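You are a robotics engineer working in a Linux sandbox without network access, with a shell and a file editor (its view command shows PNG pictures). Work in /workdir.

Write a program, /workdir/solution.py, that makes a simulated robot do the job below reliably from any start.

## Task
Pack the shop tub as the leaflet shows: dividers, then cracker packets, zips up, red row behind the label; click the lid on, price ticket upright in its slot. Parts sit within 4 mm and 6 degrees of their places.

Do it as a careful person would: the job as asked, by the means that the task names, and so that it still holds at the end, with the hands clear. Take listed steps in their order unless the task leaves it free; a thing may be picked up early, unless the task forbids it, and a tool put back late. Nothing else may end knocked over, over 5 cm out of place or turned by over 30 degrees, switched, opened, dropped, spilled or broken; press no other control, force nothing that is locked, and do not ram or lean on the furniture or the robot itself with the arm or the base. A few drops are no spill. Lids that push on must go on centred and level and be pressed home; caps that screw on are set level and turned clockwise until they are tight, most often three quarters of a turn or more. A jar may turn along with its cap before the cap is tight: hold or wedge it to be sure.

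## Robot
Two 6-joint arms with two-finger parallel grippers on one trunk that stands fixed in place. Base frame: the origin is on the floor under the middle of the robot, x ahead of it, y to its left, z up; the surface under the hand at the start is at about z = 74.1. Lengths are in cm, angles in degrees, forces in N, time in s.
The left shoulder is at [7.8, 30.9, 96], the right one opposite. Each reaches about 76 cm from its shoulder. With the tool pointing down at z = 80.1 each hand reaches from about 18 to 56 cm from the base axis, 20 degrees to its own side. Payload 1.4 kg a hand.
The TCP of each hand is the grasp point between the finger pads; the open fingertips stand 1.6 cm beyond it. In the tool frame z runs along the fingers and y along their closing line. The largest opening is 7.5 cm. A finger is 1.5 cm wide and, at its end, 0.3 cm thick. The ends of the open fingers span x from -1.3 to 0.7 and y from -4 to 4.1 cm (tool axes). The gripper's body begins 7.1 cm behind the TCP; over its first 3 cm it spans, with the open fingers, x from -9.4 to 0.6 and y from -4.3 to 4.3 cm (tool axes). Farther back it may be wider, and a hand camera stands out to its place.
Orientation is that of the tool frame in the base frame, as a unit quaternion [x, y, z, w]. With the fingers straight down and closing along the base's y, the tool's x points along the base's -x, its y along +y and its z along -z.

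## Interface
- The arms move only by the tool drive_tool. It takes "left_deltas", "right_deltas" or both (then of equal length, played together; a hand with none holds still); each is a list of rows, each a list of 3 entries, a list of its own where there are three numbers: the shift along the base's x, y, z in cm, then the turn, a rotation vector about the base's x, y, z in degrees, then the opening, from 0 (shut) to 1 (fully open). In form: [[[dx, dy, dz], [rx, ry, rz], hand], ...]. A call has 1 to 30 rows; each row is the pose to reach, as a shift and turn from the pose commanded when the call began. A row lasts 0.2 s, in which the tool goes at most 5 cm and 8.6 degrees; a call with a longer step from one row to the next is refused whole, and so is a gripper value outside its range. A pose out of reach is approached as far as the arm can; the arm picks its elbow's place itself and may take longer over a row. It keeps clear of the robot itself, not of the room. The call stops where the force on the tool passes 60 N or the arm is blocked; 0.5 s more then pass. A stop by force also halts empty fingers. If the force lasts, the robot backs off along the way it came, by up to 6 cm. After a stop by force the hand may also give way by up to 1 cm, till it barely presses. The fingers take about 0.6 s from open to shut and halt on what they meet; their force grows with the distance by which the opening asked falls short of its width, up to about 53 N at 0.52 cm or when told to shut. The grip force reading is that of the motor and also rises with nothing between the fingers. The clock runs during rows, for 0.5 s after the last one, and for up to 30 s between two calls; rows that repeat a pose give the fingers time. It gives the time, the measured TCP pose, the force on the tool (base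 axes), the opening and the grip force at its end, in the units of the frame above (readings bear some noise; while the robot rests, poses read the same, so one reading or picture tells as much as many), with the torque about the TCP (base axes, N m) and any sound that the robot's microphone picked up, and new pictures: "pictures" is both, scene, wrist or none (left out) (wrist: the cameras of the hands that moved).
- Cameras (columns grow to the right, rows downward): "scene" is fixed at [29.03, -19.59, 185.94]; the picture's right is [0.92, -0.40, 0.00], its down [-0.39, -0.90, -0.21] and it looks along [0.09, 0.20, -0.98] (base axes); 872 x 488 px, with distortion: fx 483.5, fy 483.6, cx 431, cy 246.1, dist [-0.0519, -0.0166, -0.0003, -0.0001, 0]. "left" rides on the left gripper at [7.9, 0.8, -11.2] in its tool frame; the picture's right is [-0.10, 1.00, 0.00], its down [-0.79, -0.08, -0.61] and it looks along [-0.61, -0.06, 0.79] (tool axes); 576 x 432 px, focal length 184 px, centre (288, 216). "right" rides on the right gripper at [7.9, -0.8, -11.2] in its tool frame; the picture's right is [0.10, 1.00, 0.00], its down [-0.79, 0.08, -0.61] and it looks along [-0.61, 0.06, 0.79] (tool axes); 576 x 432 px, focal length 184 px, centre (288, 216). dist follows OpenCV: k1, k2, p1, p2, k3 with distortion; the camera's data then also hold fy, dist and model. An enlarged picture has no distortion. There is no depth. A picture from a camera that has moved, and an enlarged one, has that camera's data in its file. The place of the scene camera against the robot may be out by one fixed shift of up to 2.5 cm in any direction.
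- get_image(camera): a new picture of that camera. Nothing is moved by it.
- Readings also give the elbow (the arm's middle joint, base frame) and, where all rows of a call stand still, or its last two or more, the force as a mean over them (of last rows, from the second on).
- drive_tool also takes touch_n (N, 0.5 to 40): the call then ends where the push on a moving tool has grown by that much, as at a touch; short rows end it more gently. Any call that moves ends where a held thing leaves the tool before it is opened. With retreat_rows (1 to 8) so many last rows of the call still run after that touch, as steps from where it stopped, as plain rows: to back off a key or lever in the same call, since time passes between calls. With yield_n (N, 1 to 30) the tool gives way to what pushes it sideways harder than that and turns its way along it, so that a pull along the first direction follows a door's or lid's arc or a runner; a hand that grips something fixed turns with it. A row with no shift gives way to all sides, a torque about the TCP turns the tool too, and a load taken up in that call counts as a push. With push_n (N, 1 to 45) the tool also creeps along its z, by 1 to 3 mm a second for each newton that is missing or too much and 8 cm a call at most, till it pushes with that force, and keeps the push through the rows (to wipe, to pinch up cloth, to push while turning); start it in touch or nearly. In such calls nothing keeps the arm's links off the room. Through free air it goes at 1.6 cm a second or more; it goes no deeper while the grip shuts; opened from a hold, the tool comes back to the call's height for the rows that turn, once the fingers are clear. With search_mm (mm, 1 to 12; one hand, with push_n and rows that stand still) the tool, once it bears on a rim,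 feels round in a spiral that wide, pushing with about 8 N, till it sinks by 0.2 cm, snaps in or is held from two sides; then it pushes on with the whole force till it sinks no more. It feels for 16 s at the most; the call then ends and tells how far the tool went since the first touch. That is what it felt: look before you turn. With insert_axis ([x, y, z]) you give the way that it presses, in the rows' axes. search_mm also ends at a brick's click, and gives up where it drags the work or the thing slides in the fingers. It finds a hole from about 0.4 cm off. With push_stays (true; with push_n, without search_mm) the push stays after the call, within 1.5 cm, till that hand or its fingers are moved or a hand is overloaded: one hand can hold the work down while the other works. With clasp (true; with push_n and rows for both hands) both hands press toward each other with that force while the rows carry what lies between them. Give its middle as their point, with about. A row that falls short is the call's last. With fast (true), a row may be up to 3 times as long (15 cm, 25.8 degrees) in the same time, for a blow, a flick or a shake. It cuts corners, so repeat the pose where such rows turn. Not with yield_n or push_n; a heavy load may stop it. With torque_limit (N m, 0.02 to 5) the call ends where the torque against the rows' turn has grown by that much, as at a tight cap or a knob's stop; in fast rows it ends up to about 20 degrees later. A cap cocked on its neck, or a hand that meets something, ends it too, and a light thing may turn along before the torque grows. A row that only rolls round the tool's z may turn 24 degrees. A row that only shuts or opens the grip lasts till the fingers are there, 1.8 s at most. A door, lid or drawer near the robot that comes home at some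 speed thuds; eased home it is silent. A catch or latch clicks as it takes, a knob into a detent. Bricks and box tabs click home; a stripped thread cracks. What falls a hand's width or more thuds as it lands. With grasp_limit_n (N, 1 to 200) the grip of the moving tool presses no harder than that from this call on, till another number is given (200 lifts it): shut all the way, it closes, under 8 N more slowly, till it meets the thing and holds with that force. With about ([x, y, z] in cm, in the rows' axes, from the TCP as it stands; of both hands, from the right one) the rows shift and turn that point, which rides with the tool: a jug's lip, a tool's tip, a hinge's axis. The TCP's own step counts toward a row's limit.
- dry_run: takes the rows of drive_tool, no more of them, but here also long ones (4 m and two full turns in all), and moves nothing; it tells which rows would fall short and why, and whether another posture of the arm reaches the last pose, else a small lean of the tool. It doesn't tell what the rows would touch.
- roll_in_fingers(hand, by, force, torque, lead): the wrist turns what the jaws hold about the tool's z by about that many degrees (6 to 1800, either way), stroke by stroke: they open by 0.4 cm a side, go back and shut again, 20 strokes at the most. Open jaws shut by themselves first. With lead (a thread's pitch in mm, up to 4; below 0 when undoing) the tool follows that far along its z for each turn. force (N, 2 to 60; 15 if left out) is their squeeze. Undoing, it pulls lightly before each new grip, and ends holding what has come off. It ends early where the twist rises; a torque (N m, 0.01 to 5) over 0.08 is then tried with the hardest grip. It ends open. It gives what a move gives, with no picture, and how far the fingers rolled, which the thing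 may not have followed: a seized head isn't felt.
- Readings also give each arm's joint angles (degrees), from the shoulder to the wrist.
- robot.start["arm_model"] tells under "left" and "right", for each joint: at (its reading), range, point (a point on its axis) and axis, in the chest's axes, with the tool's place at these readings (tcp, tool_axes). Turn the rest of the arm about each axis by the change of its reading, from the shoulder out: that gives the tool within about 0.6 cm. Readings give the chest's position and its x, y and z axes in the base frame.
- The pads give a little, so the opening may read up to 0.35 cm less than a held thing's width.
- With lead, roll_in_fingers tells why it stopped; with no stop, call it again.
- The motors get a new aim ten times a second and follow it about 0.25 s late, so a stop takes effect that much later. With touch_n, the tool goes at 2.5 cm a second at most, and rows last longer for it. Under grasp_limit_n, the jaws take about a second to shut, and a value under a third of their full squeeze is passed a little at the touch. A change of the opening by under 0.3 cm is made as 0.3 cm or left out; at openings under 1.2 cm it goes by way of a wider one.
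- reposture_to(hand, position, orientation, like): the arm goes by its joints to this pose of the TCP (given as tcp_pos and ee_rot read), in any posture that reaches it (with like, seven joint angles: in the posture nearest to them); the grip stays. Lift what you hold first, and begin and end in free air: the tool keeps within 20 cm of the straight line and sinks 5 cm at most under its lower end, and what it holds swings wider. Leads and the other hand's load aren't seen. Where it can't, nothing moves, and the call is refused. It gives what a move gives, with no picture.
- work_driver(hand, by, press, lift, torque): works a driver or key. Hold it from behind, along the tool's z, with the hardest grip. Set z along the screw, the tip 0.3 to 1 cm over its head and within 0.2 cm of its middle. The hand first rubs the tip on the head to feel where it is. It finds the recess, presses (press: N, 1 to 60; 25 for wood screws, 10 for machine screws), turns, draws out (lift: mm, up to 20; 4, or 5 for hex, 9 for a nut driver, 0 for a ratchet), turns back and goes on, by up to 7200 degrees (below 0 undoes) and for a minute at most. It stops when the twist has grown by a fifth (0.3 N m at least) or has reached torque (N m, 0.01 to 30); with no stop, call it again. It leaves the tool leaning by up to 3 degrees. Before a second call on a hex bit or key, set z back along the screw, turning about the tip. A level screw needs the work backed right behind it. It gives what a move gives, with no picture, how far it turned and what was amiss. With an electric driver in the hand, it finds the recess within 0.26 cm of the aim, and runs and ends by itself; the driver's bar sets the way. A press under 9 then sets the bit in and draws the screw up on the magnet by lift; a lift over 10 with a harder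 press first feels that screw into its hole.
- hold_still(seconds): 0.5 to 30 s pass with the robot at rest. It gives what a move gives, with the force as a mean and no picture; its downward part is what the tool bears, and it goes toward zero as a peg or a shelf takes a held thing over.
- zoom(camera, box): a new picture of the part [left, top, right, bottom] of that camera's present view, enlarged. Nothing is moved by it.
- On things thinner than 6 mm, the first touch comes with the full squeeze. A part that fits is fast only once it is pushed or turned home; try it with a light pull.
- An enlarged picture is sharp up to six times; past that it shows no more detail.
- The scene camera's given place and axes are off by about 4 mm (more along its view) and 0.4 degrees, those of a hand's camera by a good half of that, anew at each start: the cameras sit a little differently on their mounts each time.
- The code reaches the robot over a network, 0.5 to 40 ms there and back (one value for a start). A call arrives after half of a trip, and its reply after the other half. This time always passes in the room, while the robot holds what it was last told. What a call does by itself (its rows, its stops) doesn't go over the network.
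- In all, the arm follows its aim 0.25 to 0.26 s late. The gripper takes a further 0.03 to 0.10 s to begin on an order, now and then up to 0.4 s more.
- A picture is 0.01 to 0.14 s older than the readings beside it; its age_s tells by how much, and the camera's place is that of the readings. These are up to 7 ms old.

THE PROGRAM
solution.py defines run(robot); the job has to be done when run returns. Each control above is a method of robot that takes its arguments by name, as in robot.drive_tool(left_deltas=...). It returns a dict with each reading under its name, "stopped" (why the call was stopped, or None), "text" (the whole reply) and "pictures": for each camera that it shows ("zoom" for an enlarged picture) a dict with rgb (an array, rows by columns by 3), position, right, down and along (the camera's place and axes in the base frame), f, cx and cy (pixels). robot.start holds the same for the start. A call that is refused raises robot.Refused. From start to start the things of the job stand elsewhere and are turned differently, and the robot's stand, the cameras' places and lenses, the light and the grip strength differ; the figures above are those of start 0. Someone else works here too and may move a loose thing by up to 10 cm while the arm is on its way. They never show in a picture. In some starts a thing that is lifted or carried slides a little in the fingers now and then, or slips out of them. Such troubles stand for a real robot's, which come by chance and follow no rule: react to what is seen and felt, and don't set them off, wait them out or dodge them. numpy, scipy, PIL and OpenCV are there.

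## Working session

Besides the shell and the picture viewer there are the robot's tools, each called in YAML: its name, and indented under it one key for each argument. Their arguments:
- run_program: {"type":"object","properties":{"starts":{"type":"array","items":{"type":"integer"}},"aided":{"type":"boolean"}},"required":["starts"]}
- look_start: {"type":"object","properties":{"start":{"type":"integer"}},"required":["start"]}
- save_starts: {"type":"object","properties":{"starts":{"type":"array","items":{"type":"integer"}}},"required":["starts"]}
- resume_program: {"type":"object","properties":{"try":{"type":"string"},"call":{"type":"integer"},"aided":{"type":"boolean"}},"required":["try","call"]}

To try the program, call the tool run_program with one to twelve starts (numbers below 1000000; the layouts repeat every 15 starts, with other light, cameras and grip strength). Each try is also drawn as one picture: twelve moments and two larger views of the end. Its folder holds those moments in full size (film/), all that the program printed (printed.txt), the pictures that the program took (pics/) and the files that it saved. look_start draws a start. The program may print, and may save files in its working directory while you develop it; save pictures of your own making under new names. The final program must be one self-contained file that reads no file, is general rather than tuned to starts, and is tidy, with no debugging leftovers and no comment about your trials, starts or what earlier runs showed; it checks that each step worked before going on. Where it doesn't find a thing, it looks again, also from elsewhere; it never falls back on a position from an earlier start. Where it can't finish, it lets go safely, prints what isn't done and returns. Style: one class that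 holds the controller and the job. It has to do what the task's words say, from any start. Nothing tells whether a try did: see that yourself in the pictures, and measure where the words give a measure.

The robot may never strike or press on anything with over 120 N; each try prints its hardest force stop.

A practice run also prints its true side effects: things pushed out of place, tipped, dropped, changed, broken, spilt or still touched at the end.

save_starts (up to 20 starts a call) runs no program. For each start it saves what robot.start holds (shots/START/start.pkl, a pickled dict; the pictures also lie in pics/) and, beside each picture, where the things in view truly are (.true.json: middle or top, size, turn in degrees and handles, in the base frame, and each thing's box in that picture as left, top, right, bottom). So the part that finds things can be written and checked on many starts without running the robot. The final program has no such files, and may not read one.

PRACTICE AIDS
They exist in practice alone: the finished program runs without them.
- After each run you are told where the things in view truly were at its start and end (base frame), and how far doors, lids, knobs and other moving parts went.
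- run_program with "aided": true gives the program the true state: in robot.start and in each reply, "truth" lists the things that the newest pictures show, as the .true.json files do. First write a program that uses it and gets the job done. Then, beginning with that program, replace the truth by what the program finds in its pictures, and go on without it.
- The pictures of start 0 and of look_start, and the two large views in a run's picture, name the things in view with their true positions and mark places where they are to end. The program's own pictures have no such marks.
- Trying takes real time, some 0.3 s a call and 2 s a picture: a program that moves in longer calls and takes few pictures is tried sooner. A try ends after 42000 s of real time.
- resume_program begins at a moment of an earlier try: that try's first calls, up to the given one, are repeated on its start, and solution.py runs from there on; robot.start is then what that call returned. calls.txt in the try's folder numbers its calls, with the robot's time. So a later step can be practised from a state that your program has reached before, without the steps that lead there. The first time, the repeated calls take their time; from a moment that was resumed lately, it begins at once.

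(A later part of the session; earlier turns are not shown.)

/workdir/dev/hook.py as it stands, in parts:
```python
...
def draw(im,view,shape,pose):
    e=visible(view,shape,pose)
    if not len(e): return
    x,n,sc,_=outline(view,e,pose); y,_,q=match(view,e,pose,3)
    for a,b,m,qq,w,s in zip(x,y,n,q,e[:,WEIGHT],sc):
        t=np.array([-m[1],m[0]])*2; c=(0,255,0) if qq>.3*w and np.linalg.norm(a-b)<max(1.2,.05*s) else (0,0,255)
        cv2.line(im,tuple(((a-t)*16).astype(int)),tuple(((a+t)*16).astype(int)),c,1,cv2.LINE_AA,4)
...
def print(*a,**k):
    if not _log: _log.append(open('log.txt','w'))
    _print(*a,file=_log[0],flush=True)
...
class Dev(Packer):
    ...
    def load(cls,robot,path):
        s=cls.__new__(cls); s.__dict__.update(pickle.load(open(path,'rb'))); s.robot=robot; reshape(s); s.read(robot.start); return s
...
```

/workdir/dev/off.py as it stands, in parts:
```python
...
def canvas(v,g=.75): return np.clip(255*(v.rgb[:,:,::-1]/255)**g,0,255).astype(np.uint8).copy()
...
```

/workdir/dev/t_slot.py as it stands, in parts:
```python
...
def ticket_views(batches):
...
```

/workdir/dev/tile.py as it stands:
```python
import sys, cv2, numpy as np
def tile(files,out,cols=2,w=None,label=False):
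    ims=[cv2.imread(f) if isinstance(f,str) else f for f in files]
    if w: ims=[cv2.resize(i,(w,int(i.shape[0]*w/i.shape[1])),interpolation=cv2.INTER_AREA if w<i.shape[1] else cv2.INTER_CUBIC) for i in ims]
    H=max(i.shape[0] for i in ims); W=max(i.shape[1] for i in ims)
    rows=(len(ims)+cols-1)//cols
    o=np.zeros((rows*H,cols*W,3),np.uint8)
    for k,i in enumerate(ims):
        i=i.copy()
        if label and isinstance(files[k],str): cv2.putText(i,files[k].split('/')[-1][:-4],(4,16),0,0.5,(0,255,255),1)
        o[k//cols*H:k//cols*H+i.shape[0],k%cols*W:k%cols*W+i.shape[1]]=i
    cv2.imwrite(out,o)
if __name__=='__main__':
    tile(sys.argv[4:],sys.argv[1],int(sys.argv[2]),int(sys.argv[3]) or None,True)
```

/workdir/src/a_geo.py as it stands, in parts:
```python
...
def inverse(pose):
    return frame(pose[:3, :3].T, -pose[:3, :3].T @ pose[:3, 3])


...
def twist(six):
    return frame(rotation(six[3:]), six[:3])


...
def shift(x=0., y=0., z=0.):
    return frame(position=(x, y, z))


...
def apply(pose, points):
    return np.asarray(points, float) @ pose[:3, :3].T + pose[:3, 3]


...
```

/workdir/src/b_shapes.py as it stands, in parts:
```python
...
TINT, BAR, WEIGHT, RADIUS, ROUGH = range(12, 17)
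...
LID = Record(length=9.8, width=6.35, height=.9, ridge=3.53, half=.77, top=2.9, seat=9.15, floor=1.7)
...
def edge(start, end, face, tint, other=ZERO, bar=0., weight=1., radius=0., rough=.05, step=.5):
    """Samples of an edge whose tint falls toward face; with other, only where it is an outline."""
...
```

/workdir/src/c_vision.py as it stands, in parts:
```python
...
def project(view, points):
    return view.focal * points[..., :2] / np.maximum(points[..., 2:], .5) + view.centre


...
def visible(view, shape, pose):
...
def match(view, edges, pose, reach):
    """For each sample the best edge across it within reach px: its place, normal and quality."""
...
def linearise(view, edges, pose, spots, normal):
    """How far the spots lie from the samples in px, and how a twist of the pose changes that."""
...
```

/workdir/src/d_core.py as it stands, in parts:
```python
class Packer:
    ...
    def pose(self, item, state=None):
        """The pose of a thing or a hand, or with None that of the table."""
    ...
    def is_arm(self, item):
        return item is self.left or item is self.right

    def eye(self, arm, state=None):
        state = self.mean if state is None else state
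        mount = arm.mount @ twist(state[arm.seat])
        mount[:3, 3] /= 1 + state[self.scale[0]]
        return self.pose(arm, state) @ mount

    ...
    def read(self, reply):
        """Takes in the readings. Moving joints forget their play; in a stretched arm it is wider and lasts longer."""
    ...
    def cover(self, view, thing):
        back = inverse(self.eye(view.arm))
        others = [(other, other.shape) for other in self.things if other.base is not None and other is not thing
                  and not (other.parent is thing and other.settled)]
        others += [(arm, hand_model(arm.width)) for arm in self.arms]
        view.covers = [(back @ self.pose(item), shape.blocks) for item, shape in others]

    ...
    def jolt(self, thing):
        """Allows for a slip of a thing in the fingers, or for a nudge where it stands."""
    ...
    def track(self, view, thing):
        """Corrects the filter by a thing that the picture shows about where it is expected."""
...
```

```bash
cd /workdir; cat dev/hook.py; echo ------; cat dev/e1.py; echo ------; cat dev/e5.py; echo -----; cat dev/e3.py; echo -----; cat dev/off.py; echo -----; cat dev/t_slot.py; echo -----; cat dev/t_lid.py; cat dev/ed.py; cat dev/lg.sh
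```

```text
# ================================================================ dev hooks
import pickle, time, traceback, os
np.set_printoptions(precision=2, suppress=True, linewidth=200)
def xyz(T): return np.r_[T[:3,3],heading(T)].round(2)
def six(T):
    e=untwist(T); return np.r_[e[:3],e[3:]/DEG].round(2)
def draw(im,view,shape,pose):
    e=visible(view,shape,pose)
    if not len(e): return
    x,n,sc,_=outline(view,e,pose); y,_,q=match(view,e,pose,3)
    for a,b,m,qq,w,s in zip(x,y,n,q,e[:,WEIGHT],sc):
        t=np.array([-m[1],m[0]])*2; c=(0,255,0) if qq>.3*w and np.linalg.norm(a-b)<max(1.2,.05*s) else (0,0,255)
        cv2.line(im,tuple(((a-t)*16).astype(int)),tuple(((a+t)*16).astype(int)),c,1,cv2.LINE_AA,4)
_print=print; _log=[]
def print(*a,**k):
    if not _log: _log.append(open('log.txt','w'))
    _print(*a,file=_log[0],flush=True)
def say(*a): print(*a); _print(*a)
def reshape(s):
    if hasattr(s,'level'):
        for a in s.arms: s.mean[a.base[2]]-=s.mean[s.level[0]]*(1+s.mean[s.scale[0]])
        J=np.eye(len(s.mean)); J[s.level[0]]=0
        for a in s.arms: J[a.base[2],s.level[0]]=-1
        s.covariance=J@s.covariance@J.T; del s.level
        for p in [s.site]+[getattr(t,'origin',None) for t in s.things]:
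            if p is not None: p[2,3]=74
    M={'tub':tub_model,'rack':rack_model,'tray':tray_model,'lid':lid_model,'ticket':ticket_model,'short divider':short_model,'long divider':long_model}; C={}
    for t in s.things:
        k=t.name if t.name in M else 'p'
        if k=='tub' and t.hull[2,1]>10: t.shape=placed(lid_model(),shift(z=LID.seat),[(-TUB.length,TUB.length,-TUB.width,TUB.width,0,TUB.height)]); continue
        if k not in C: C[k]=M.get(k,packet_model)()
        t.shape=C[k]; t.__dict__.setdefault('fallen',False)
        if k in('ticket','short divider','long divider'): t.shapes=C[k],M[k](False); t.shape=t.shapes[t.fallen]
        else: t.shapes=[t.shape]*2
class Dev(Packer):
    n=0; verbose=True
    def state(s):
        return {k:v for k,v in s.__dict__.items() if k not in('robot',)}
    def photograph(s,arm,*a,**k):
        v=Packer.photograph(s,arm,*a,**k); s.n+=1; v.n=s.n
        v.im=v.rgb[:,:,::-1].astype(np.uint8); cv2.imwrite('v%03d.png'%s.n,v.im); v.im=np.clip(255*(v.im/255)**.75,0,255).astype(np.uint8)
        st=s.state(); st['covariance']=st['covariance'].astype(np.float64)
        import gzip; pickle.dump((st,arm.name,v.focal,v.centre),gzip.open('v%03d.pkl'%s.n,'wb',1))
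        return v
    def measure(s,view,thing,*a,**k):
        f=Packer.measure(s,view,thing,*a,**k); s._f=f; s._all=getattr(s,'_all',[])[-3:]+[f]; return f
    def track(s,view,thing):
        e0=inverse(s.eye(view.arm))@s.pose(thing); s._all=[]; ok=Packer.track(s,view,thing); A=s._all
        f=s._f if ok else A[0]; s.note(view,thing,f,ok,e0,'JOLT' if ok and f is not A[0] else 'track'); s._all=[]; return ok
    def note(s,view,thing,f,ok,e0,what):
        s.cover(view,thing); draw(view.im,view,s.whole(thing),f.pose); cv2.imwrite('o%03d.jpg'%view.n,view.im)
        f.view=None; s._f=None
        print('  v%03d %s %s %s %s sc %.2f n %.0f sur %.1f d'%(view.n,view.arm.name[0],what,thing.name,'ok' if ok else 'FAIL',f.score,f.agreed,f.surprise),six(inverse(e0)@f.pose),'f %.0f'%view.focal)
    def update(s,arm,thing,found):
        Packer.update(s,arm,thing,found); s._f=found
    def candidate(s,view,thing,*a,**k):
        t=time.time(); f,p=Packer.candidate(s,view,thing,*a,**k); s.note(view,thing,f,True,f.pose,'cand %.1fs %s'%(time.time()-t,xyz(p))); return f,p
    def read(s,reply):
        Packer.read(s,reply); s.now=reply['time_s']
        odd=[l for l in reply.get('text','').split('\n') if l.strip() and not l.startswith(('time_s','left_','right_','chest','heard','stopped','picture')) and 'joints allow' not in l]
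        if odd and reply is not s.robot.start: print('#TEXT',' | '.join(odd)[:300])
    def drive(s,arm,path,grip=None,**o):
        goal=forward(arm.chain,path[-1])@arm.rest; r=Packer.drive(s,arm,path,grip,**o)
        if s.verbose: print('t%.1f %s'%(s.now,arm.name[0]),s.pose(arm)[:3,3].round(2),'err',np.r_[arm.reading[:3,3]-goal[:3,3],turn_vector(arm.reading[:3,:3]@goal[:3,:3].T)/DEG].round(2),'w',arm.width,'F',arm.force,{k:v for k,v in o.items() if k!='insert_axis'} or '',(r or '')[:75],s.heard)
        return r
    def make_out(s,views,part,middle,extent):
        t=time.time(); b=Packer.make_out(s,views,part,middle,extent); F=s.__dict__.pop('fits',[b,b]); i=[x is b for x in F].index(True); mid=lambda p:apply(p,part.hull.mean(1))
        print('# made out',part.name,'v',s.n,mid(b.pose).round(1),'yaw %.0f tilt %.0f'%(heading(b.pose),np.degrees(np.arccos(b.pose[2,2]))),'M %.2f flip %.2f next %.2f'%(b.merit,F[i^1].merit,max([x.merit for x in F if np.linalg.norm(mid(x.pose)-mid(b.pose))>2],default=0)),'%.0fs'%(time.time()-t))
        for v in views: draw(v.im,v,part.shape,inverse(v.eye)@b.pose); cv2.imwrite('o%03d.jpg'%v.n,v.im)
        V=[Record(rgb=v.rgb.astype(np.uint8),focal=v.focal,centre=v.centre,covers=v.covers,eye=v.eye) for v in views]
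        pickle.dump((s.state(),part,middle,extent,V),open('hunt%03d.pkl'%s.n,'wb')); return b
    def safest(s,part,holds,*a):
        t=time.time(); r=Packer.safest(s,part,holds,*a)
        print('# safest risk %.1f'%r[0],r[1] and (r[1].name,'cost %.2f op %.1f'%(r[2].cost,r[2].opening),r[2].grasp[:3,3].round(1),'z',(s.pose(part)@r[2].grasp)[:3,2].round(2)),'%.0fs'%(time.time()-t)); return r
    def make_room(s,part):
        r=Packer.make_room(s,part); print('# make_room',r); return r
    def hunt(s,part):
        Packer.hunt(s,part); s.save('hunted%d'%s.robot.calls)
    def lose(s,part):
        say('SLIP at step',getattr(s,'step',0),part.name,'t',s.now,xyz(s.pose(part))); print(traceback.format_exc()); Packer.lose(s,part); s.save('slip%d'%s.robot.calls)
    def debug(s,*a): print(*a)
    def miss(s,part,goal):
        m=Packer.miss(s,part,goal); print('   miss',six(inverse(s.pose(s.tub)@goal)@s.pose(part)),'own',s.mean[part.slots]/sigmas(1,1)); return m
    def attempt(s,step):
        def logged():
            try: return step()
            except Exception as e: print(traceback.format_exc()); say('SETBACK step',s.step,repr(e)); raise
        return Packer.attempt(s,logged)
    def report(s):
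        sd=np.sqrt(np.diag(s.covariance))
        print('scale %.4f %.4f'%(s.mean[s.scale[0]],sd[s.scale[0]]))
        for a in s.arms:
            print(a.name,'off',s.mean[a.offset],sd[a.offset],'base',s.mean[a.base],'seat',s.mean[a.seat]/sigmas(1,1),sd[a.seat]/sigmas(1,1))
        for t in (s.tub,s.rack,s.tray,s.lid): print(t.name,xyz(s.pose(t)))
    def save(s,name):
        pickle.dump(s.state(),open(name+'.pkl','wb')); print('SAVED',name,'t',s.now,'call',s.robot.calls)
    @classmethod
    def load(cls,robot,path):
        s=cls.__new__(cls); s.__dict__.update(pickle.load(open(path,'rb'))); s.robot=robot; reshape(s); s.read(robot.start); return s
class Counting:
    def __init__(s,robot): s.r=robot; s.start=robot.start; s.Refused=robot.Refused; s.calls=0
    def __getattr__(s,k):
        def f(**o): s.calls+=1; return getattr(s.r,k)(**o)
        return f
def resume(robot,run,name):
    import re
    s=Dev.load(robot,'/workdir/runs/%s/%s.pkl'%(run,name))
    m=re.search(r'SAVED %s t \S+ call (\d+)'%name,open('/workdir/runs/%s/log.txt'%run).read()); robot.calls=int(m.group(1)) if m else 0
    return s
def play(s,first=0,last=99):
    for i,(name,step) in enumerate(s.steps()):
        if first<=i<=last:
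            print('=== STEP',i,name); s.step=i
            if s.attempt(step) is not None: s.save('fail'); say('GAVE UP at',i,name); break
            s.save('s%02d'%i)
    s.report(); say('done t %.0f pics %d'%(s.now,s.n))
def audit(s):
    T={}
    for c in ('scene','left','right'):
        for t in s.robot.get_image(camera=c).get('truth') or []: T[(t['name'],*np.round(t['centre'],0))]=t
    T=list(T.values()); tub=[t for t in T if t['name']=='shop tub']
    if not tub: return
    tub=tub[0]; k=1+s.mean[s.scale[0]]; B=inverse(shift(*tub['centre'])@turn(W,tub['yaw'])); worst={}
    for t in T:
        p=apply(B,t['centre'])/k+(0,0,TUB.height/2); n=t['name']; yaw=(t['yaw']-tub['yaw']+45)%90-45
        if 'packet' in n: G=[(u*TUB.cell,(list(COLOURS).index(n.split()[0])-1.5)*TUB.row,TUB.floor+4.23) for u in(-1,0,1)]; n='packet'
        elif 'short' in n: G=[(u*TUB.groove,0,TUB.floor+2.65) for u in(-1,1)]
        elif 'long' in n: G=[(0,u*TUB.row,TUB.floor+2.65) for u in(-1,0,1)]
        elif 'lid' in n: G=[(0,0,LID.seat+LID.top/2)]
        elif 'ticket' in n: G=[(0,0,LID.seat+LID.floor+TICKET.height/2)]
        else: continue
        d=min((p-g for g in G),key=np.linalg.norm); print('  audit',t['name'],d,'yaw %.1f tilt %.1f'%(yaw,t['tilt']))
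        w=worst.setdefault(n.split()[-1][:3] if 'div' not in n else 'div',[0,0,0,0]); w[0]+=1; w[1:]=np.maximum(w[1:],(np.linalg.norm(d),abs(yaw),t['tilt']))
    say('AUDIT',' '.join('%s%d %.2f y%.0f t%.0f;'%(n,*w) for n,w in worst.items()))
def run(robot):
    t=time.time(); robot=Counting(robot)
    try: experiment(robot)
    except Exception: print(traceback.format_exc()); say(traceback.format_exc()[-300:])
    say('real %.0f s'%(time.time()-t))
def auto(robot,cls=None):
    import re,glob
    best=None
    for f in sorted(glob.glob('/workdir/runs/*/log.txt')):
        for name,t,c in re.findall(r'SAVED (\w+) t (\S+) call (\d+)',open(f).read()):
            if abs(float(t)-robot.start['time_s'])<3 and os.path.exists(f[:-7]+name+'.pkl'):
                st=pickle.load(open(f[:-7]+name+'.pkl','rb'))
                if 'left' not in st: continue
                d=sum(np.abs(st[a].joints-np.array(robot.start[a+'_joint angles'])[JOINTS]).sum() for a in('left','right'))+abs(float(t)-robot.start['time_s'])*.1
                if best is None or d<best[0]: best=d,f.split('/')[-2],name
    say('resume',best); s=resume(robot,*best[1:])
    if cls: s.__class__=cls
    fresh=Packer.__new__(Packer); fresh.mean,fresh.covariance=np.zeros(0),np.zeros((0,0)); fresh.left,fresh.right,fresh.things=s.left,s.right,[]; fresh.prepare_job()
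    for k,v in fresh.__dict__.items(): s.__dict__.setdefault(k,v)
    for t in s.things:
        f=next(f for f in fresh.things if t.name.endswith(f.name))
        for k,v in f.__dict__.items():
            if k not in t.__dict__ or k in('enough','post','rolls','opening','release','squeeze','bite'): setattr(t,k,v)
    s.resumed=best[2]; return s
------
def experiment(robot):
    s=Dev(robot); play(s); audit(s)
------
class D3(Dev):
    when=None
    def drive(s,arm,path,grip=None,**o):
        if s.when is not None and s.carried(arm) is not None:
            n,frac=s.when; s.when=(n-1,frac) if n else None
            if n==0:
                k=max(1,int(len(path)*frac)); path=list(path)+[path[-1]]*6
                if k>12: Dev.drive(s,arm,path[:k-8]); path=path[k-8:]; k=8
                rows=[]
                for i,j in enumerate(path[:k+3]):
                    p=forward(arm.chain,j)@arm.rest; rows.append([(p[:3,3]-arm.reading[:3,3]).tolist(),(turn_vector(p[:3,:3]@arm.reading[:3,:3].T)/DEG).tolist(),(.15+arm.width/7.5)*(i>=k)])
                arm.grip=rows[-1][2]; s.read(s.robot.drive_tool(**{arm.name+'_deltas':rows},pictures='none',fast=True))
                raise Slipped('x')
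        return Dev.drive(s,arm,path,grip,**o)
    def truth(s,part):
        T=[t for c in ('scene','left','right') for t in s.robot.get_image(camera=c).get('truth') or [] if all(w in t['name'] for w in part.name.split())]
        k=1+s.mean[s.scale[0]]; tub=[t for t in s.robot.get_image(camera='scene').get('truth') or [] if t['name']=='shop tub']
        if not T or not tub: return
        mid=(apply(s.pose(part),part.hull.mean(1))-apply(s.pose(s.tub),(0,0,TUB.height/2)))*k+tub[0]['centre']
        t=min(T,key=lambda t:np.linalg.norm(mid-t['centre'])); print('# truth err',(mid-t['centre']).round(1),'yaw',t['yaw'],'tilt',t['tilt'],'' if np.linalg.norm(mid-t['centre'])<1.2 else sorted({(*t['centre'],t['yaw'],t['tilt']) for t in T}))
    def hunt(s,part):
        if s.now>getattr(s,'limit',1e9): raise TimeoutError
        try: Dev.hunt(s,part)
        finally: s.truth(part)
def drops(s,steps,first=0,last=99,rng=None):
    rng=rng or np.random.default_rng(int(np.asarray(s.robot.start['pictures']['scene']['rgb']).sum())); out=[]
    steps=[int(rng.choice(k)) for k in steps]
    for i,(name,step) in enumerate(s.steps()):
        if first<=i<=last:
            print('=== STEP',i,name); s.step=i; t=s.now
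            if i in steps: s.when=w=(int(rng.choice([0,1,1,1,2])),round(rng.uniform(.1,1),2)); print('# drop',w)
            s.limit=t+1100
            try: r=s.attempt(step)
            except TimeoutError: r=True
            s.when=None
            if i in steps or r: out.append('%d:%.0fs%s'%(i,s.now-t,' FAIL' if r else ''))
            s.save(('fail%02d' if r else 's%02d')%i)
            if r: break
    s.report(); _print(*out); audit(s)
def say(*a):
    print(*a)
    if not a[0].startswith(('SLIP','SETB')): _print(*a)
def experiment(robot):
    if robot.start['time_s']>5:
        s=auto(robot,D3); s.when=None; drops(s,[],s.step,s.step,np.random.default_rng(0))
    else: drops(D3(robot),[(7,8),(9,10),(11,12),(13,14),(15,16),(17,18),(20,),(21,)])
-----
def experiment(robot):
    s=auto(robot); first=int(s.resumed[1:])+1
    for k in range(N):
        audit(s); play(s,first+k,first+k)
    audit(s)
N=2
-----
"""offline helpers: import solution (dev build) and load saved views"""
import sys,gzip,pickle,numpy as np,cv2,os
sys.path.insert(0,'/workdir'); sys.path.insert(0,'/workdir/dev')
import types
S=types.ModuleType('S')
import glob
src=''.join(open(f).read() for f in sorted(glob.glob('/workdir/src/*.py')))+open('/workdir/dev/hook.py').read()
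exec(compile(src,'solution','exec'),S.__dict__)
S.print=print
globals().update({k:v for k,v in S.__dict__.items() if not k.startswith('__') and k!='print'})
from tile import tile
def load(run,n):
    st,name,f,c=pickle.load(gzip.open('/workdir/runs/%s/v%03d.pkl'%(run,n)))
    s=Packer.__new__(Packer); s.__dict__.update(st)
    S.reshape(s)
    rgb=cv2.imread('/workdir/runs/%s/v%03d.png'%(run,n))[:,:,::-1].astype(np.float32).copy()
    return s,Record(arm=getattr(s,name),rgb=rgb,focal=f,centre=c,covers=[])
def canvas(v,g=.75): return np.clip(255*(v.rgb[:,:,::-1]/255)**g,0,255).astype(np.uint8).copy()
def state(run,name):
    s=Packer.__new__(Packer); s.__dict__.update(pickle.load(open('/workdir/runs/%s/%s.pkl'%(run,name),'rb'))); S.reshape(s); return s
-----
from off import *
import re
def ticket_views(batches):
    out=[]
    for f in sorted(sum((glob.glob('/workdir/runs/%s_*/log.txt'%b) for b in batches),[])):
        t=open(f).read()
        if 'STEP 21' not in t: continue
        t=t[t.index('STEP 21'):].split('STEP 22')[0]
        m=re.findall(r'  v(\d+) \w \w+ ticket[^\n]*\n   miss',t)
        if len(m)>2: out.append((f.split('/')[-2],[int(k) for k in m],t.count('stopped in row')))
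    return out
if __name__=='__main__':
    ims=[]
    for run,ns,stops in ticket_views(['049','063']):
        print(run[:3]+run[9:],len(ns),end='; ')
        s,v=load(run,ns[0]); s.track(v,s.tub)
        u,w=np.meshgrid(np.linspace(-4.2,4.2,252),np.linspace(-1.3,1.3,78))
        x=project(v,apply(inverse(s.eye(v.arm))@s.pose(s.tub),np.dstack([u,w,u*0+LID.seat+LID.top]))).astype(np.float32)
        im=cv2.remap(canvas(v),x,None,cv2.INTER_CUBIC)
        for k in (-3,3): cv2.line(im,(int(126+30*k),0),(int(126+30*k),8),(0,255,0),1)
        cv2.line(im,(0,39),(8,39),(0,255,0),1); ims.append(im)
    ims+=[ims[0]*0]*(-len(ims)%4)
    cv2.imwrite('/tmp/a.png',np.vstack([np.hstack(ims[k:k+4]) for k in range(0,len(ims),4)]))
-----
from t_slot import *
# residuals (cm, outward +) of each lid side in the own and the other view
for run,ns,stops in ticket_views(['049','063']):
    out=[]
    for n in (ns[0]-1,ns[0]):
        s,v=load(run,n); z0=s.pose(s.tub)[2,3]-74; s.track(v,s.tub); P=inverse(s.eye(v.arm))@s.pose(s.tub); s.cover(v,s.tub)
        e=visible(v,s.tub.shape,P); x,nm,q=match(v,e,P,8); m,_,sc=linearise(v,e,P,x,nm); r=-m/sc; eye=inverse(P)[:3,3]
        p=e[:,POINT]; side=np.where(np.abs(e[:,3])>.5,2+(p[:,1]*eye[1]<0),0+(p[:,0]*eye[0]<0))
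        out.append('%s eye %s res %s'%(v.arm.name[0],eye.round(0),np.array([np.median(r[side==k]) for k in range(4)])))
    print(run[9:],'z %.2f'%z0,*out)
def sub(p,old,new,count=1):
    s=open(p).read(); assert old in s,(p,old); open(p,'w').write(s.replace(old,new,count))
def between(p,a,b,new):
    s=open(p).read(); i=s.index(a); j=s.index(b,i); open(p,'w').write(s[:i]+new+s[j:])
A,B,C,D,E=('/workdir/src/%s.py'%n for n in ('a_geo','b_shapes','c_vision','d_core','e_job'))
#!/bin/sh
# lg.sh run step from to
awk "/=== STEP $2 /,/=== STEP $(($2+1)) /" /workdir/runs/$1/log.txt | grep -E "^(t[0-9]|  v|   miss|SET|SLIP|#)" | sed -E 's/ err \[[^]]*\]//; s/stopped in row.*/STOP/; s/ +/ /g; s/ f [0-9]+$//; s/[{}'"'"']//g' | sed -n "${3:-1},${4:-999}p" | cut -c1-150
```

```bash
cd /workdir/dev; python3 t_slot.py; echo; python3 t_lid.py 2>&1 | cut -c1-170; cd ..; sh dev/lg.sh 063_start95 21 1 70
```

```text
04953 7; 04954 10; 04956 6; 04958 22; 04959 9; 04960 31; 04961 6; 04962 6; 04963 29; 04964 12; 063108 18; 06395 116; 06398 4; 06399 27; 
numpy/_core/fromnumeric.py:3860: RuntimeWarning: Mean of empty slice.
  return _methods._mean(a, axis=axis, dtype=dtype,
numpy/_core/_methods.py:144: RuntimeWarning: invalid value encountered in s
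  ret = ret.dtype.type(ret / rcount)
53 z 0.07 r eye [ 32. -20.  35.] res [ 0. -0.  0.  0.] l eye [-10.   1.  27.] res [ 0.14  0.01 -0.01 -0.01]
54 z 0.02 r eye [ 31. -20.  35.] res [ 0.   -0.01  0.    0.  ] l eye [-11.   1.  27.] res [ 0.03  0.01  0.   -0.01]
56 z 0.01 r eye [ 33. -22.  35.] res [ 0.   -0.02  0.01  0.01] l eye [-11.   1.  27.] res [ 0.14 -0.01 -0.01 -0.01]
58 z 0.01 r eye [ 32. -18.  35.] res [-0.01 -0.01  0.01  0.01] l eye [-11.   1.  27.] res [ 0.02  0.18 -0.   -0.02]
59 z 0.09 r eye [ 32. -20.  35.] res [0.01 0.01 0.   0.  ] l eye [-11.   1.  27.] res [ 0.01  0.   -0.   -0.19]
60 z -0.02 r eye [ 33. -19.  35.] res [-0.   -0.02  0.01  0.01] l eye [-11.   1.  27.] res [ 0.01  0.24  0.   -0.01]
61 z 0.05 r eye [ 32. -20.  35.] res [ 0. -0.  0.  0.] l eye [-11.   1.  27.] res [0.01 0.24 0.   0.  ]
62 z 0.06 r eye [ 32. -20.  35.] res [ 0. -0.  0.  0.] l eye [-11.   1.  27.] res [ 0.07  0.    0.   -0.01]
63 z 0.14 r eye [ 34. -19.  35.] res [ 0.   -0.05  0.01  0.01] l eye [-11.   1.  26.] res [-0.01  0.01 -0.   -0.07]
64 z 0.01 r eye [ 32. -21.  35.] res [ 0.   -0.02  0.01  0.01] l eye [-11.   1.  27.] res [ 0.05  0.    0.   -0.01]
108 z 0.16 l eye [-32. -18.  35.] res [ 0.   -0.01  0.    0.  ] r eye [ 9.  0. 29.] res [ 0.    0.17 -0.   -0.01]
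95 z -0.10 l eye [-33. -17.  35.] res [-0.   -0.    0.    0.01] r eye [ 8.  0. 29.] res [-0.01 -0.09  0.   -0.01]
98 z -0.03 r eye [ 31. -20.  35.] res [ 0.01 -0.    0.01  0.01] l eye [-10.   1.  27.] res [-0.    0.23 -0.   -0.  ]
99 z -0.17 l eye [-34. -19.  35.] res [ 0.19 -0.01  0.01  0.01] r eye [12.  1. 24.] res [  nan  0.    0.   -0.01]
# drop (1, 0.65)
t2124.2 l [37.89 25.94 84.21] w 2.14 F [-0.5 -0.7 0.4] snap
 v411 l track rack ok sc 0.89 n 98 sur 1.1 d [ 0.07 -0.23 -0.13 -0.38 -0.1 -0.03]
t2125.9 l [37.58 26.15 81.56] w 2.14 F [-0.2 -0.4 -0.1] snap
t2127.4 l [37.73 26.08 79.09] w 2.14 F [-0.2 0.6 -0.4] touch_n: 12 snap
t2128.6 l [37.68 26.08 79.08] w 0.1 F [-0.8 0.7 0.3] grasp_limit_n: 200 snap
t2130.1 l [37.66 26.01 86.06] w 0.1 F [-0.4 1.1 0. ] snap
t2133.2 l [38.13 17. 92.66] w 0.1 F [-0.5 0. -1.4] snap
SLIP at step 21 ticket t 2135.9 [ 36.34 5.54 90.95 117.69]
t2141.2 l [31.59 10.8 98.19] w 7.5 F [ 0.4 -0.6 -0.3] snap
t2141.9 l [31.59 10.8 98.19] w 7.5 F [ 0.7 -0.4 0.6] snap
 v412 l track tray FAIL sc 0.00 n 0 sur 0.0 d [0. 0. 0. 0. 0. 0.]
 v412 l track rack ok sc 0.98 n 50 sur 0.0 d [-0. 0.05 0.03 0.06 0.01 -0. ]
 v412 l track tub ok sc 0.92 n 103 sur 0.6 d [ 0.09 0.05 -0.07 -0.05 -0.06 0.22]
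t2143.7 l [28.96 12.81 98.41] w 7.5 F [ 0.5 -1.2 0.8] snap
 v413 l track tray FAIL sc 0.00 n 0 sur 0.0 d [0. 0. 0. 0. 0. 0.]
 v413 l track rack ok sc 0.96 n 49 sur 0.0 d [-0.01 -0.02 -0. -0.01 0. 0.02]
 v413 l track tub ok sc 0.97 n 112 sur 0.2 d [ 0.03 0.03 -0.01 -0.01 -0.06 0.08]
t2146.9 l [ 30.51 12.11 105.27] w 7.5 F [-0.7 0.1 -1.6] snap
t2147.7 l [ 30.51 12.11 105.27] w 7.5 F [-0.7 -0.1 -1. ] snap
 v414 l track tray ok sc 0.84 n 389 sur 0.3 d [-0.07 -0.13 -0.02 -0.04 0.04 -0.08]
 v414 l track rack ok sc 1.00 n 55 sur 0.0 d [-0.01 0.01 0.01 0.01 0.02 -0.01]
 v414 l track tub ok sc 0.98 n 114 sur 1.6 d [ 0.05 0.06 -0.09 -0.06 -0.03 0.08]
t2149.6 l [ 27.76 14.23 105.1 ] w 7.5 F [ 1. -1.3 0.6] snap
 v415 l track tray ok sc 0.87 n 318 sur 0.8 d [-0.11 0.21 -0.12 0.05 0.11 0.15]
 v415 l track rack ok sc 0.99 n 54 sur 0.0 d [-0. 0. 0. 0. 0. -0.]
 v415 l track tub ok sc 0.90 n 104 sur 0.7 d [ 0.04 0.02 -0.05 -0.05 -0.02 0.02]
t2152.4 l [30.69 8.89 98.53] w 7.5 F [0.3 0.1 0.8] snap
t2153.1 l [30.69 8.89 98.53] w 7.5 F [ 0.1 -0.7 0. ] snap
 v416 l track tray ok sc 0.75 n 90 sur 0.4 d [ 0.05 -0.21 0.07 -0.07 -0.06 -0.15]
 v416 l track rack ok sc 1.00 n 42 sur 0.1 d [-0.02 0.04 0.02 0.03 0.04 -0.04]
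 v416 l JOLT tub ok sc 1.00 n 113 sur 0.4 d [ 0.16 0.02 -0.04 -0.01 0.01 0.16]
t2155.2 l [28.22 11.07 98.44] w 7.5 F [-0.5 -0.9 0.1] snap
 v417 l track tray ok sc 0.76 n 73 sur 0.0 d [-0.02 -0.01 -0.04 -0.01 0.03 0. ]
 v417 l track rack ok sc 0.96 n 52 sur 0.1 d [-0.02 0.03 0.02 0.03 0.04 -0.03]
 v417 l track tub ok sc 1.00 n 110 sur 0.8 d [ 0.05 0.02 -0.01 -0.01 0. 0.06]
t2159.7 l [30.7 5.88 98.76] w 7.5 F [ 1.2 -0.8 0. ] snap
t2160.4 l [30.68 5.88 98.73] w 7.5 F [ 0.2 -1. 0.1] snap
 v418 l track tray ok sc 0.84 n 44 sur 0.5 d [ 0.18 -0.04 0.25 0.04 -0.24 -0.07]
 v418 l track rack FAIL sc 0.00 n 0 sur 0.0 d [0. 0. 0. 0. 0. 0.]
 v418 l track tub ok sc 0.97 n 106 sur 2.3 d [-0.13 -0.03 -0.01 -0.03 0.05 -0.04]
t2162.1 l [28.16 8.39 98.64] w 7.5 F [ 0.9 -1. 0.2] snap
 v419 l track tray ok sc 0.81 n 64 sur 0.2 d [ 0.11 0.01 0.17 0.04 -0.15 -0.01]
 v419 l track rack FAIL sc 0.50 n 1 sur 0.0 d [-0.01 0.02 0.01 0.01 0.02 -0.01]
 v419 l track tub ok sc 1.00 n 105 sur 0.7 d [-0.02 0. -0.02 0.01 0.01 -0.1 ]
# made out ticket v 419 [32.8 17. 74.2] yaw -45 tilt 91 M 1.09 flip 0.58 next 0.44 89s
t2197.8 l [30.34 20.89 89.29] w 7.5 F [ 0.1 -0.6 0.7] snap
t2198.6 l [30.35 20.9 89.29] w 7.5 F [-0.4 -1.1 0.1] snap
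 v420 l track tray FAIL sc 0.00 n 0 sur 0.0 d [0. 0. 0. 0. 0. 0.]
 v420 l track rack ok sc 0.97 n 53 sur 0.2 d [ 0.02 -0.09 -0.07 -0.12 -0.05 0.04]
 v420 l track tub ok sc 0.97 n 28 sur 0.1 d [ 0.04 -0.03 0.03 -0.02 -0.07 -0.03]
t2200.0 l [27.24 22.09 89.23] w 7.5 F [0.7 0. 0.7] snap
 v421 l track tray FAIL sc 0.00 n 0 sur 0.0 d [0. 0. 0. 0. 0. 0.]
 v421 l track rack ok sc 0.97 n 49 sur 0.3 d [ 0.03 -0.11 -0.1 -0.15 -0.07 0.05]
 v421 l track tub ok sc 0.96 n 27 sur 0.5 d [ 0.07 -0.04 0.05 -0.06 -0.12 -0.01]
t2204.4 l [37.45 16.09 90.37] w 7.5 F [-1. 1.7 0.2] snap
t2205.2 l [37.48 16.09 90.39] w 7.5 F [-1.4 -0.2 0.8] snap
 v422 l track tray FAIL sc 0.00 n 0 sur 0.0 d [0. 0. 0. 0. 0. 0.]
 v422 l track rack ok sc 0.90 n 35 sur 0.5 d [ 0.02 -0.17 -0.04 -0.24 -0.05 0.04]
 v422 l JOLT tub ok sc 1.00 n 25 sur 0.6 d [ 0.15 -0.3 0.02 -0.04 -0.03 -0.47]
t2207.1 l [34.36 17.46 90.26] w 7.5 F [ 1. -0.7 0. ] snap
 v423 l track tray FAIL sc 0.00 n 0 sur 0.0 d [0. 0. 0. 0. 0. 0.]
 v423 l track rack ok sc 0.89 n 30 sur 0.4 d [ 0.02 -0.14 -0.04 -0.2 -0.04 0.03]
 v423 l track tub ok sc 0.84 n 16 sur 0.2 d [-0.05 0.04 -0.02 0.02 0.03 0.03]
t2210.7 l [29.77 17.57 89.59] w 7.5 F [ 1.4 -1. 0.9] snap
t2211.5 l [29.77 17.56 89.59] w 7.5 F [0.3 0.3 0. ] snap
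 v424 l track tray FAIL sc 0.00 n 0 sur 0.0 d [0. 0. 0. 0. 0. 0.]
 v424 l track rack ok sc 0.97 n 54 sur 0.2 d [-0.02 0.09 0.07 0.14 0.04 -0.01]
 v424 l JOLT tub ok sc 1.00 n 23 sur 0.5 d [-0.29 0.07 -0.01 0.02 0.03 0.03]
t2213.0 l [26.84 19.17 89.7 ] w 7.5 F [ 1.4 -1.6 0. ] snap
```

View /tmp/a.png

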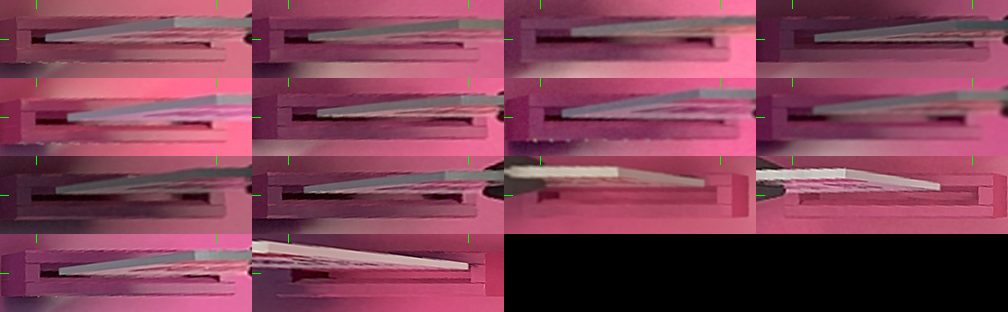

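```bash
cd /workdir/dev; cat > t_slot2.py <<'EOF'
from t_slot import *
# for each try: ticket foot in the tub frame at last look of stage 2, and whether it went in
for run,ns,stops in ticket_views(['049','063','059','057']):
    rows=[]
    for n in ns:
        try: s,v=load(run,n+1)
        except Exception: continue
        s,v=load(run,n)
        if not s.is_arm(s.ticket.parent): continue
        s.track(v,s.tub); s.track(v,s.ticket)
        p=inverse(s.pose(s.tub)@shift(z=LID.seat+LID.floor))@s.pose(s.ticket); eye=(inverse(s.pose(s.tub))@s.eye(v.arm))[0,3]
        rows.append((p[0,3]*np.sign(eye),p[1,3],p[2,3]))
    out=[]
    for a,b in zip(rows,rows[1:]):
        if 1.3<a[2]<1.75 and b[2]<1.3: out.append('%+.2f,%+.2f%s'%(a[0],a[1],'IN' if b[2]<.8 else '(%.1f)'%b[2]))
    print(run,*out[:9])
EOF
timeout 570 python3 t_slot2.py
```

```text
049_start53 -0.02,-0.01IN
049_start54 +0.05,-0.01(1.2) -0.01,+0.08IN
049_start56 -0.01,-0.05IN
049_start58 -0.03,-0.01IN +0.04,+0.03(1.2) -0.13,-0.05(1.3) +0.21,-0.00(1.1) +0.04,+0.24IN
049_start59 +0.06,-0.04(1.2) +0.04,+0.04IN
049_start60 +0.02,+0.06(1.2) +0.01,-0.01(1.1) -0.22,-0.03(1.2) +0.02,+0.12(1.2) -0.32,-0.03(1.1) -0.01,-0.05IN
049_start61 +0.02,+0.04IN
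049_start62 +0.02,+0.04IN
049_start63 -0.07,-0.01(1.1) +0.05,+0.01(1.2) +0.17,+0.02(1.3) -0.19,+0.06(1.2) +0.06,-0.12(1.2) +0.02,+0.06(1.1)
049_start64 +0.03,+0.03(1.2) -0.00,+0.02IN
057_start66 +0.18,-0.11(1.1) -0.10,+0.09(1.1) +0.06,-0.04(1.0) -0.01,+0.11(0.8)
063_start108 -0.07,+0.03(1.2) +0.02,-0.14IN
063_start95 -0.06,+0.01(1.1) +0.04,+0.03(1.2) +0.08,-0.17(1.2) -0.09,-0.06IN +0.09,-0.10(1.2) -0.16,-0.07(1.2) -0.03,-0.04(1.0) +0.07,+0.07(1.2) -0.13,+0.07(1.0)
063_start98 +0.03,-0.02IN
063_start99 -0.11,+0.02(1.1) -0.01,-0.04(1.2) +0.05,-0.01(1.2) +0.03,+0.06IN
```

```bash
cd /workdir/dev; cat > t_slot3.py <<'EOF'
from off import *
import re
ims=[]
for run in ['063_start95','063_start98','063_start99','063_start108','057_start66']:
    t=open('/workdir/runs/%s/log.txt'%run).read(); t=t[t.index('STEP 21'):].split('# made out')[0]
    for n,sc,k in re.findall(r'  v(\d+) \w \w+ tub ok sc (\S+) n (\d+)',t)[::2]:
        if float(sc)<.88 or int(k)<95: continue
        s,v=load(run,int(n)); s.jolt(s.tub); s.track(v,s.tub)
        u,w=np.meshgrid(np.linspace(-4.2,4.2,420),np.linspace(-1.3,1.3,130)); P=inverse(s.eye(v.arm))@s.pose(s.tub)
        x=project(v,apply(P,np.dstack([u,w,u*0+LID.seat+LID.top]))).astype(np.float32)
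        im=cv2.remap(canvas(v),x,None,cv2.INTER_CUBIC).astype(float); im=np.clip((im-im.mean((0,1)))*2.5+im.mean((0,1)),0,255).astype(np.uint8)
        for k in (-3,3): cv2.line(im,(int(210+50*k),0),(int(210+50*k),14),(0,255,0),1)
        for k in (-.25,.25): cv2.line(im,(0,int(65+50*k)),(14,int(65+50*k)),(0,255,0),1)
        cv2.putText(im,'%s %s f%.0f'%(run[9:],inverse(P)[:3,3].round(0),v.focal),(70,126),0,.4,(255,255,255)); ims.append(im)
ims+=[ims[0]*0]*(-len(ims)%3)
cv2.imwrite('/tmp/a.png',np.vstack([np.hstack(ims[k:k+3]) for k in range(0,len(ims),3)]))
EOF
timeout 570 python3 t_slot3.py
```

```text
(no output)
```

View /tmp/a.png

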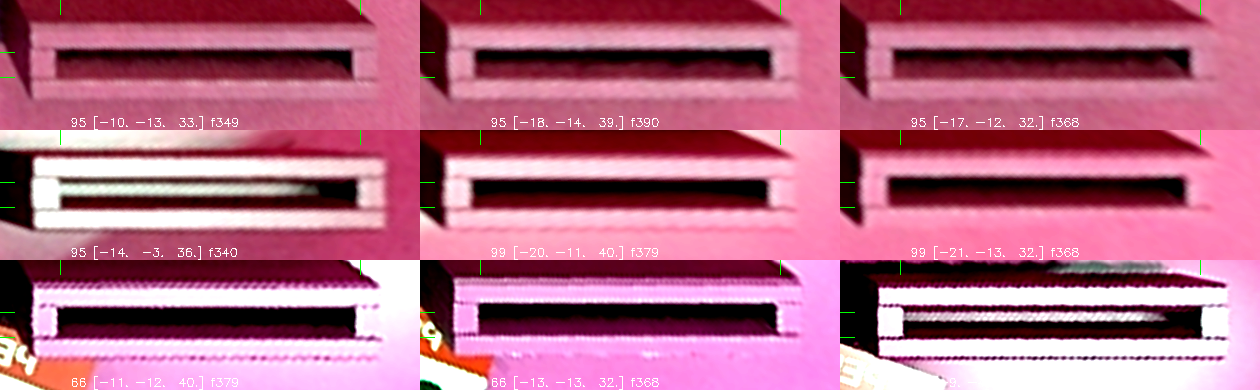

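```bash
cd /workdir/dev; cat > t_slot4.py <<'EOF'
from t_slot import *
ims=[]
for run,ns,stops in ticket_views(['049','063']):
    if run[9:] not in ('53','58','60','98'): continue
    for n in (ns[0]-1,ns[0]):
        s,v=load(run,n); s.track(v,s.tub); im=canvas(v); s.cover(v,s.tub); draw(im,v,s.tub.shape,inverse(s.eye(v.arm))@s.pose(s.tub)); ims.append(im)
cv2.imwrite('/tmp/a.png',np.vstack([np.hstack(ims[k:k+2]) for k in (0,4,6)]))
EOF
timeout 570 python3 t_slot4.py
```

```text
(no output)
```

View /tmp/a.png

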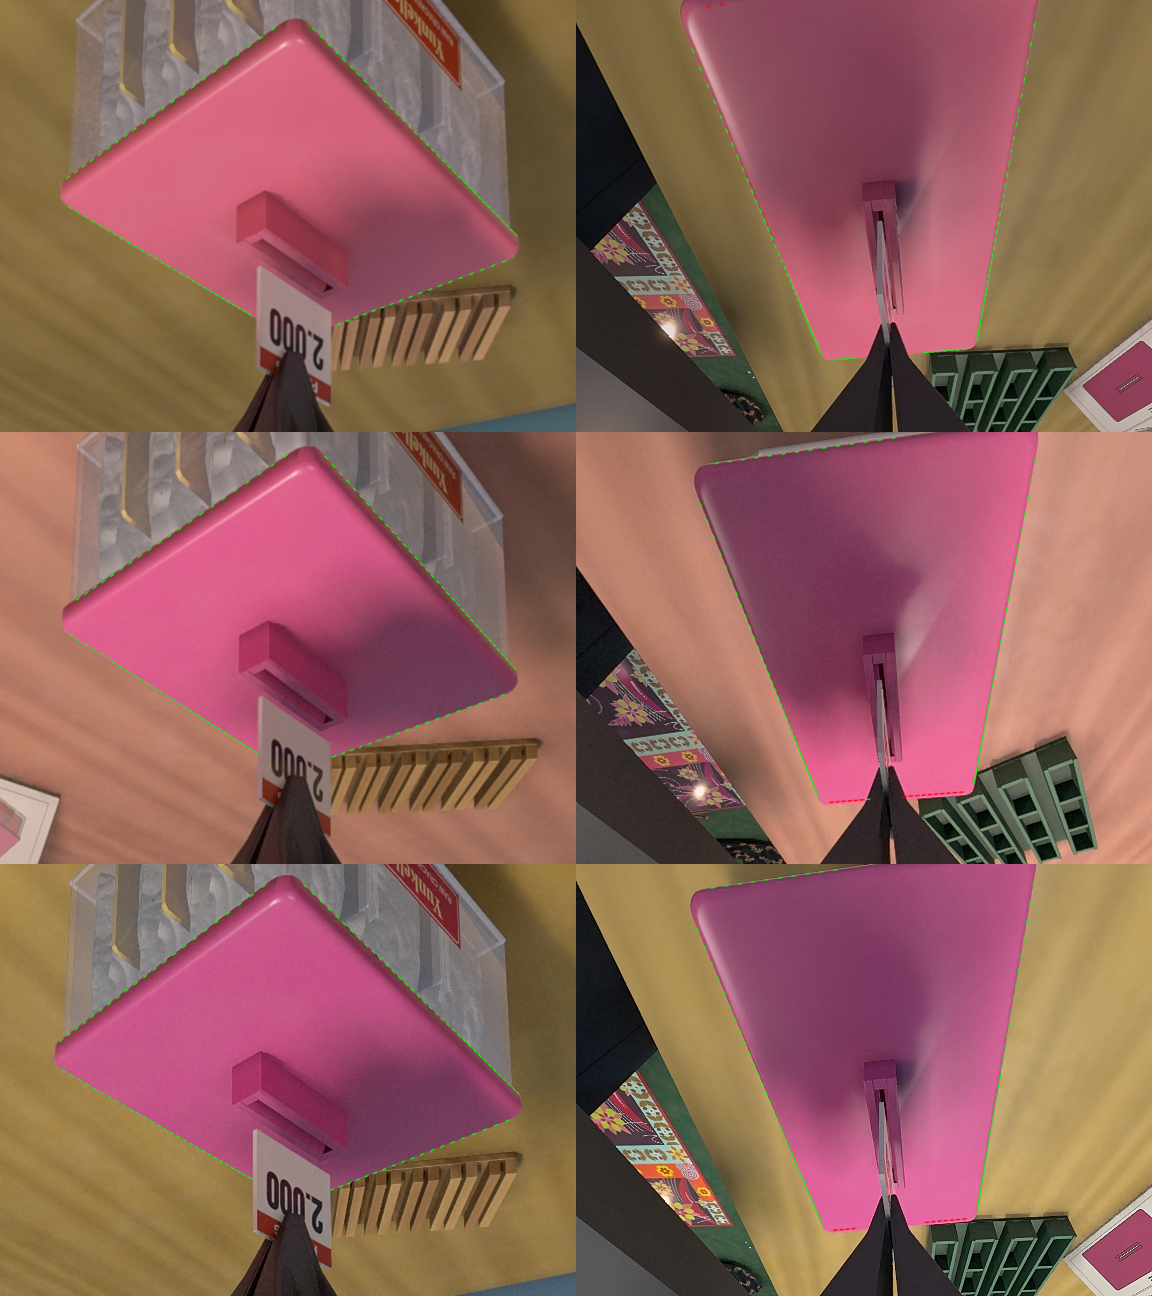

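```bash
cd /workdir/dev; cat > t_lid2.py <<'EOF'
from t_slot import *
from scipy.optimize import least_squares
# per run: fit lid length with free poses (width fixed)
def lidm(L,Wd,H,r):
    edges=[]; length,width=L-r,Wd-r
    for side in (-1,1):
        for w,face in ((H-r,W),(r,-W)):
            edges.append(edge((-9,side*width,w),(9,side*width,w),side*V,'pink',face,radius=r))
            edges.append(edge((side*length,-5.6,w),(side*length,5.6,w),side*U,'pink',face,radius=r))
    e=np.vstack(edges); e[:,2]+=LID.seat; return e
data=[]
for run,ns,stops in ticket_views(['049','063','057']):
    t=open('/workdir/runs/%s/log.txt'%run).read(); t=t[t.index('STEP 21'):]
    N=[int(n) for n,sc,k in re.findall(r'  v(\d+) \w \w+ tub ok sc (\S+) n (\d+)',t) if int(k)>75]; N=N[::max(1,len(N)//8)]
    D=[]
    for n in N:
        s,v=load(run,n); s.track(v,s.tub); P=inverse(s.eye(v.arm))@s.pose(s.tub); s.cover(v,s.tub)
        sh=s.tub.shape; E=sh.edges.copy(); E[:,ROUGH]=np.arange(len(E)); e=visible(v,Record(edges=E,inner=sh.inner),P); idx=e[:,ROUGH].astype(int)
        x,nm,q=match(v,e,P,8); ok=q>.3; D.append((Record(focal=v.focal,centre=v.centre),P,idx[ok],x[ok],nm[ok]))
    data.append((run,D,s.mean[s.scale[0]]))
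def res(p,D,dims):
    E=lidm(*dims(p)); return np.concatenate([linearise(v,E[i],P@twist(p[6*k:6*k+6]),x,nm)[0] for k,(v,P,i,x,nm) in enumerate(D)]+[p[:6*len(D)]*np.tile([.3,.3,.3,10,10,10],len(D))])
for run,D,sc in data:
    r=least_squares(res,np.r_[np.zeros(6*len(D)),9.8],loss='cauchy',f_scale=.4,args=(D,lambda p:(p[-1],6.35,.9,.35)))
    print(run,len(D),'scale %.3f L %.3f med %.2f'%(sc,r.x[-1],np.median(np.abs(r.fun))),'dz',r.x[2:-1:6].round(2))
pickle.dump(data,open('lid.pkl','wb'))
EOF
timeout 570 python3 t_lid2.py; python3 - <<'EOF'
import json,glob
for f in sorted(glob.glob('/workdir/shots/*/pics/*scene.true.json'))[:12]:
    T=json.load(open(f)); T=T if isinstance(T,list) else T.get('things',T)
    d={t['name']:t['size'] for t in T}
    print([ (k,v) for k,v in d.items() if any(w in k for w in('lid','tub','ticket'))])
EOF
```

```text
049_start53 15 scale 0.009 L 9.736 med 0.03 dz [ 0.13  0.11 -0.01  0.12 -0.03  0.12  0.02  0.11 -0.01  0.11 -0.    0.11  0.    0.1  -0.02]
049_start54 11 scale 0.029 L 9.851 med 0.04 dz [ 0.02 -0.01 -0.   -0.02 -0.01 -0.02 -0.01 -0.06 -0.06 -0.05 -0.06]
049_start56 13 scale -0.033 L 9.818 med 0.09 dz [ 0.01  0.02 -0.    0.03  0.01  0.02 -0.01  0.02  0.01  0.03  0.    0.03 -0.02]
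049_start58 9 scale -0.027 L 9.851 med 0.06 dz [ 0.04 -0.01 -0.07  0.04 -0.02 -0.08 -0.02 -0.01 -0.02]
049_start59 10 scale -0.016 L 9.920 med 0.07 dz [-0.04 -0.04 -0.04 -0.04 -0.07 -0.15  0.01  0.03  0.   -0.01]
049_start60 9 scale -0.038 L 9.914 med 0.08 dz [-0.07  0.02 -0.06 -0.16 -0.01 -0.17 -0.01 -0.17 -0.02]
049_start61 13 scale -0.033 L 9.874 med 0.07 dz [-0.02 -0.03  0.06 -0.04 -0.02 -0.04 -0.07 -0.03 -0.03 -0.03  0.05 -0.03 -0.03]
049_start62 13 scale -0.012 L 9.819 med 0.07 dz [ 0.04  0.03 -0.01  0.04 -0.01  0.04 -0.01  0.03  0.01  0.04  0.03  0.03 -0.03]
049_start63 9 scale 0.025 L 9.882 med 0.09 dz [-0.07 -0.13  0.04 -0.03 -0.04 -0.15 -0.02 -0.14 -0.02]
049_start64 9 scale -0.022 L 9.818 med 0.05 dz [ 0.03  0.02 -0.03  0.02 -0.04  0.01 -0.02  0.01 -0.02]
057_start66 9 scale -0.000 L 9.898 med 0.06 dz [-0.28 -0.21 -0.01  0.05 -0.02 -0.   -0.01 -0.02 -0.12]
063_start108 9 scale 0.026 L 9.875 med 0.07 dz [-0.06 -0.01 -0.02 -0.02  0.01 -0.03 -0.02 -0.03 -0.01]
063_start95 9 scale 0.033 L 9.904 med 0.04 dz [-0.19  0.03  0.   -0.23 -0.2  -0.25 -0.01 -0.2  -0.  ]
063_start98 9 scale 0.012 L 9.921 med 0.06 dz [-0.03 -0.04  0.02 -0.05  0.03 -0.06  0.01 -0.05 -0.05]
063_start99 9 scale 0.033 L 9.837 med 0.06 dz [-0.16  0.08  0.01  0.03 -0.07  0.02 -0.   -0.09 -0.06]
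[('shop tub', [18.2, 11.5, 9.3])]
[('shop tub', [18.3, 11.6, 9.3])]
[('shop tub', [18.3, 11.6, 9.3])]
[('shop tub', [18.3, 11.6, 9.3])]
[('shop tub', [18.6, 11.8, 9.5])]
[('shop tub', [18.5, 11.7, 9.4])]
[('shop tub', [18.6, 11.8, 9.5])]
[('shop tub', [18.7, 11.8, 9.5])]
[('shop tub', [19.4, 12.3, 9.9])]
[('shop tub', [18.2, 11.5, 9.3])]
[('shop tub', [18.3, 11.6, 9.3])]
[('shop tub', [18.7, 11.8, 9.5])]
```

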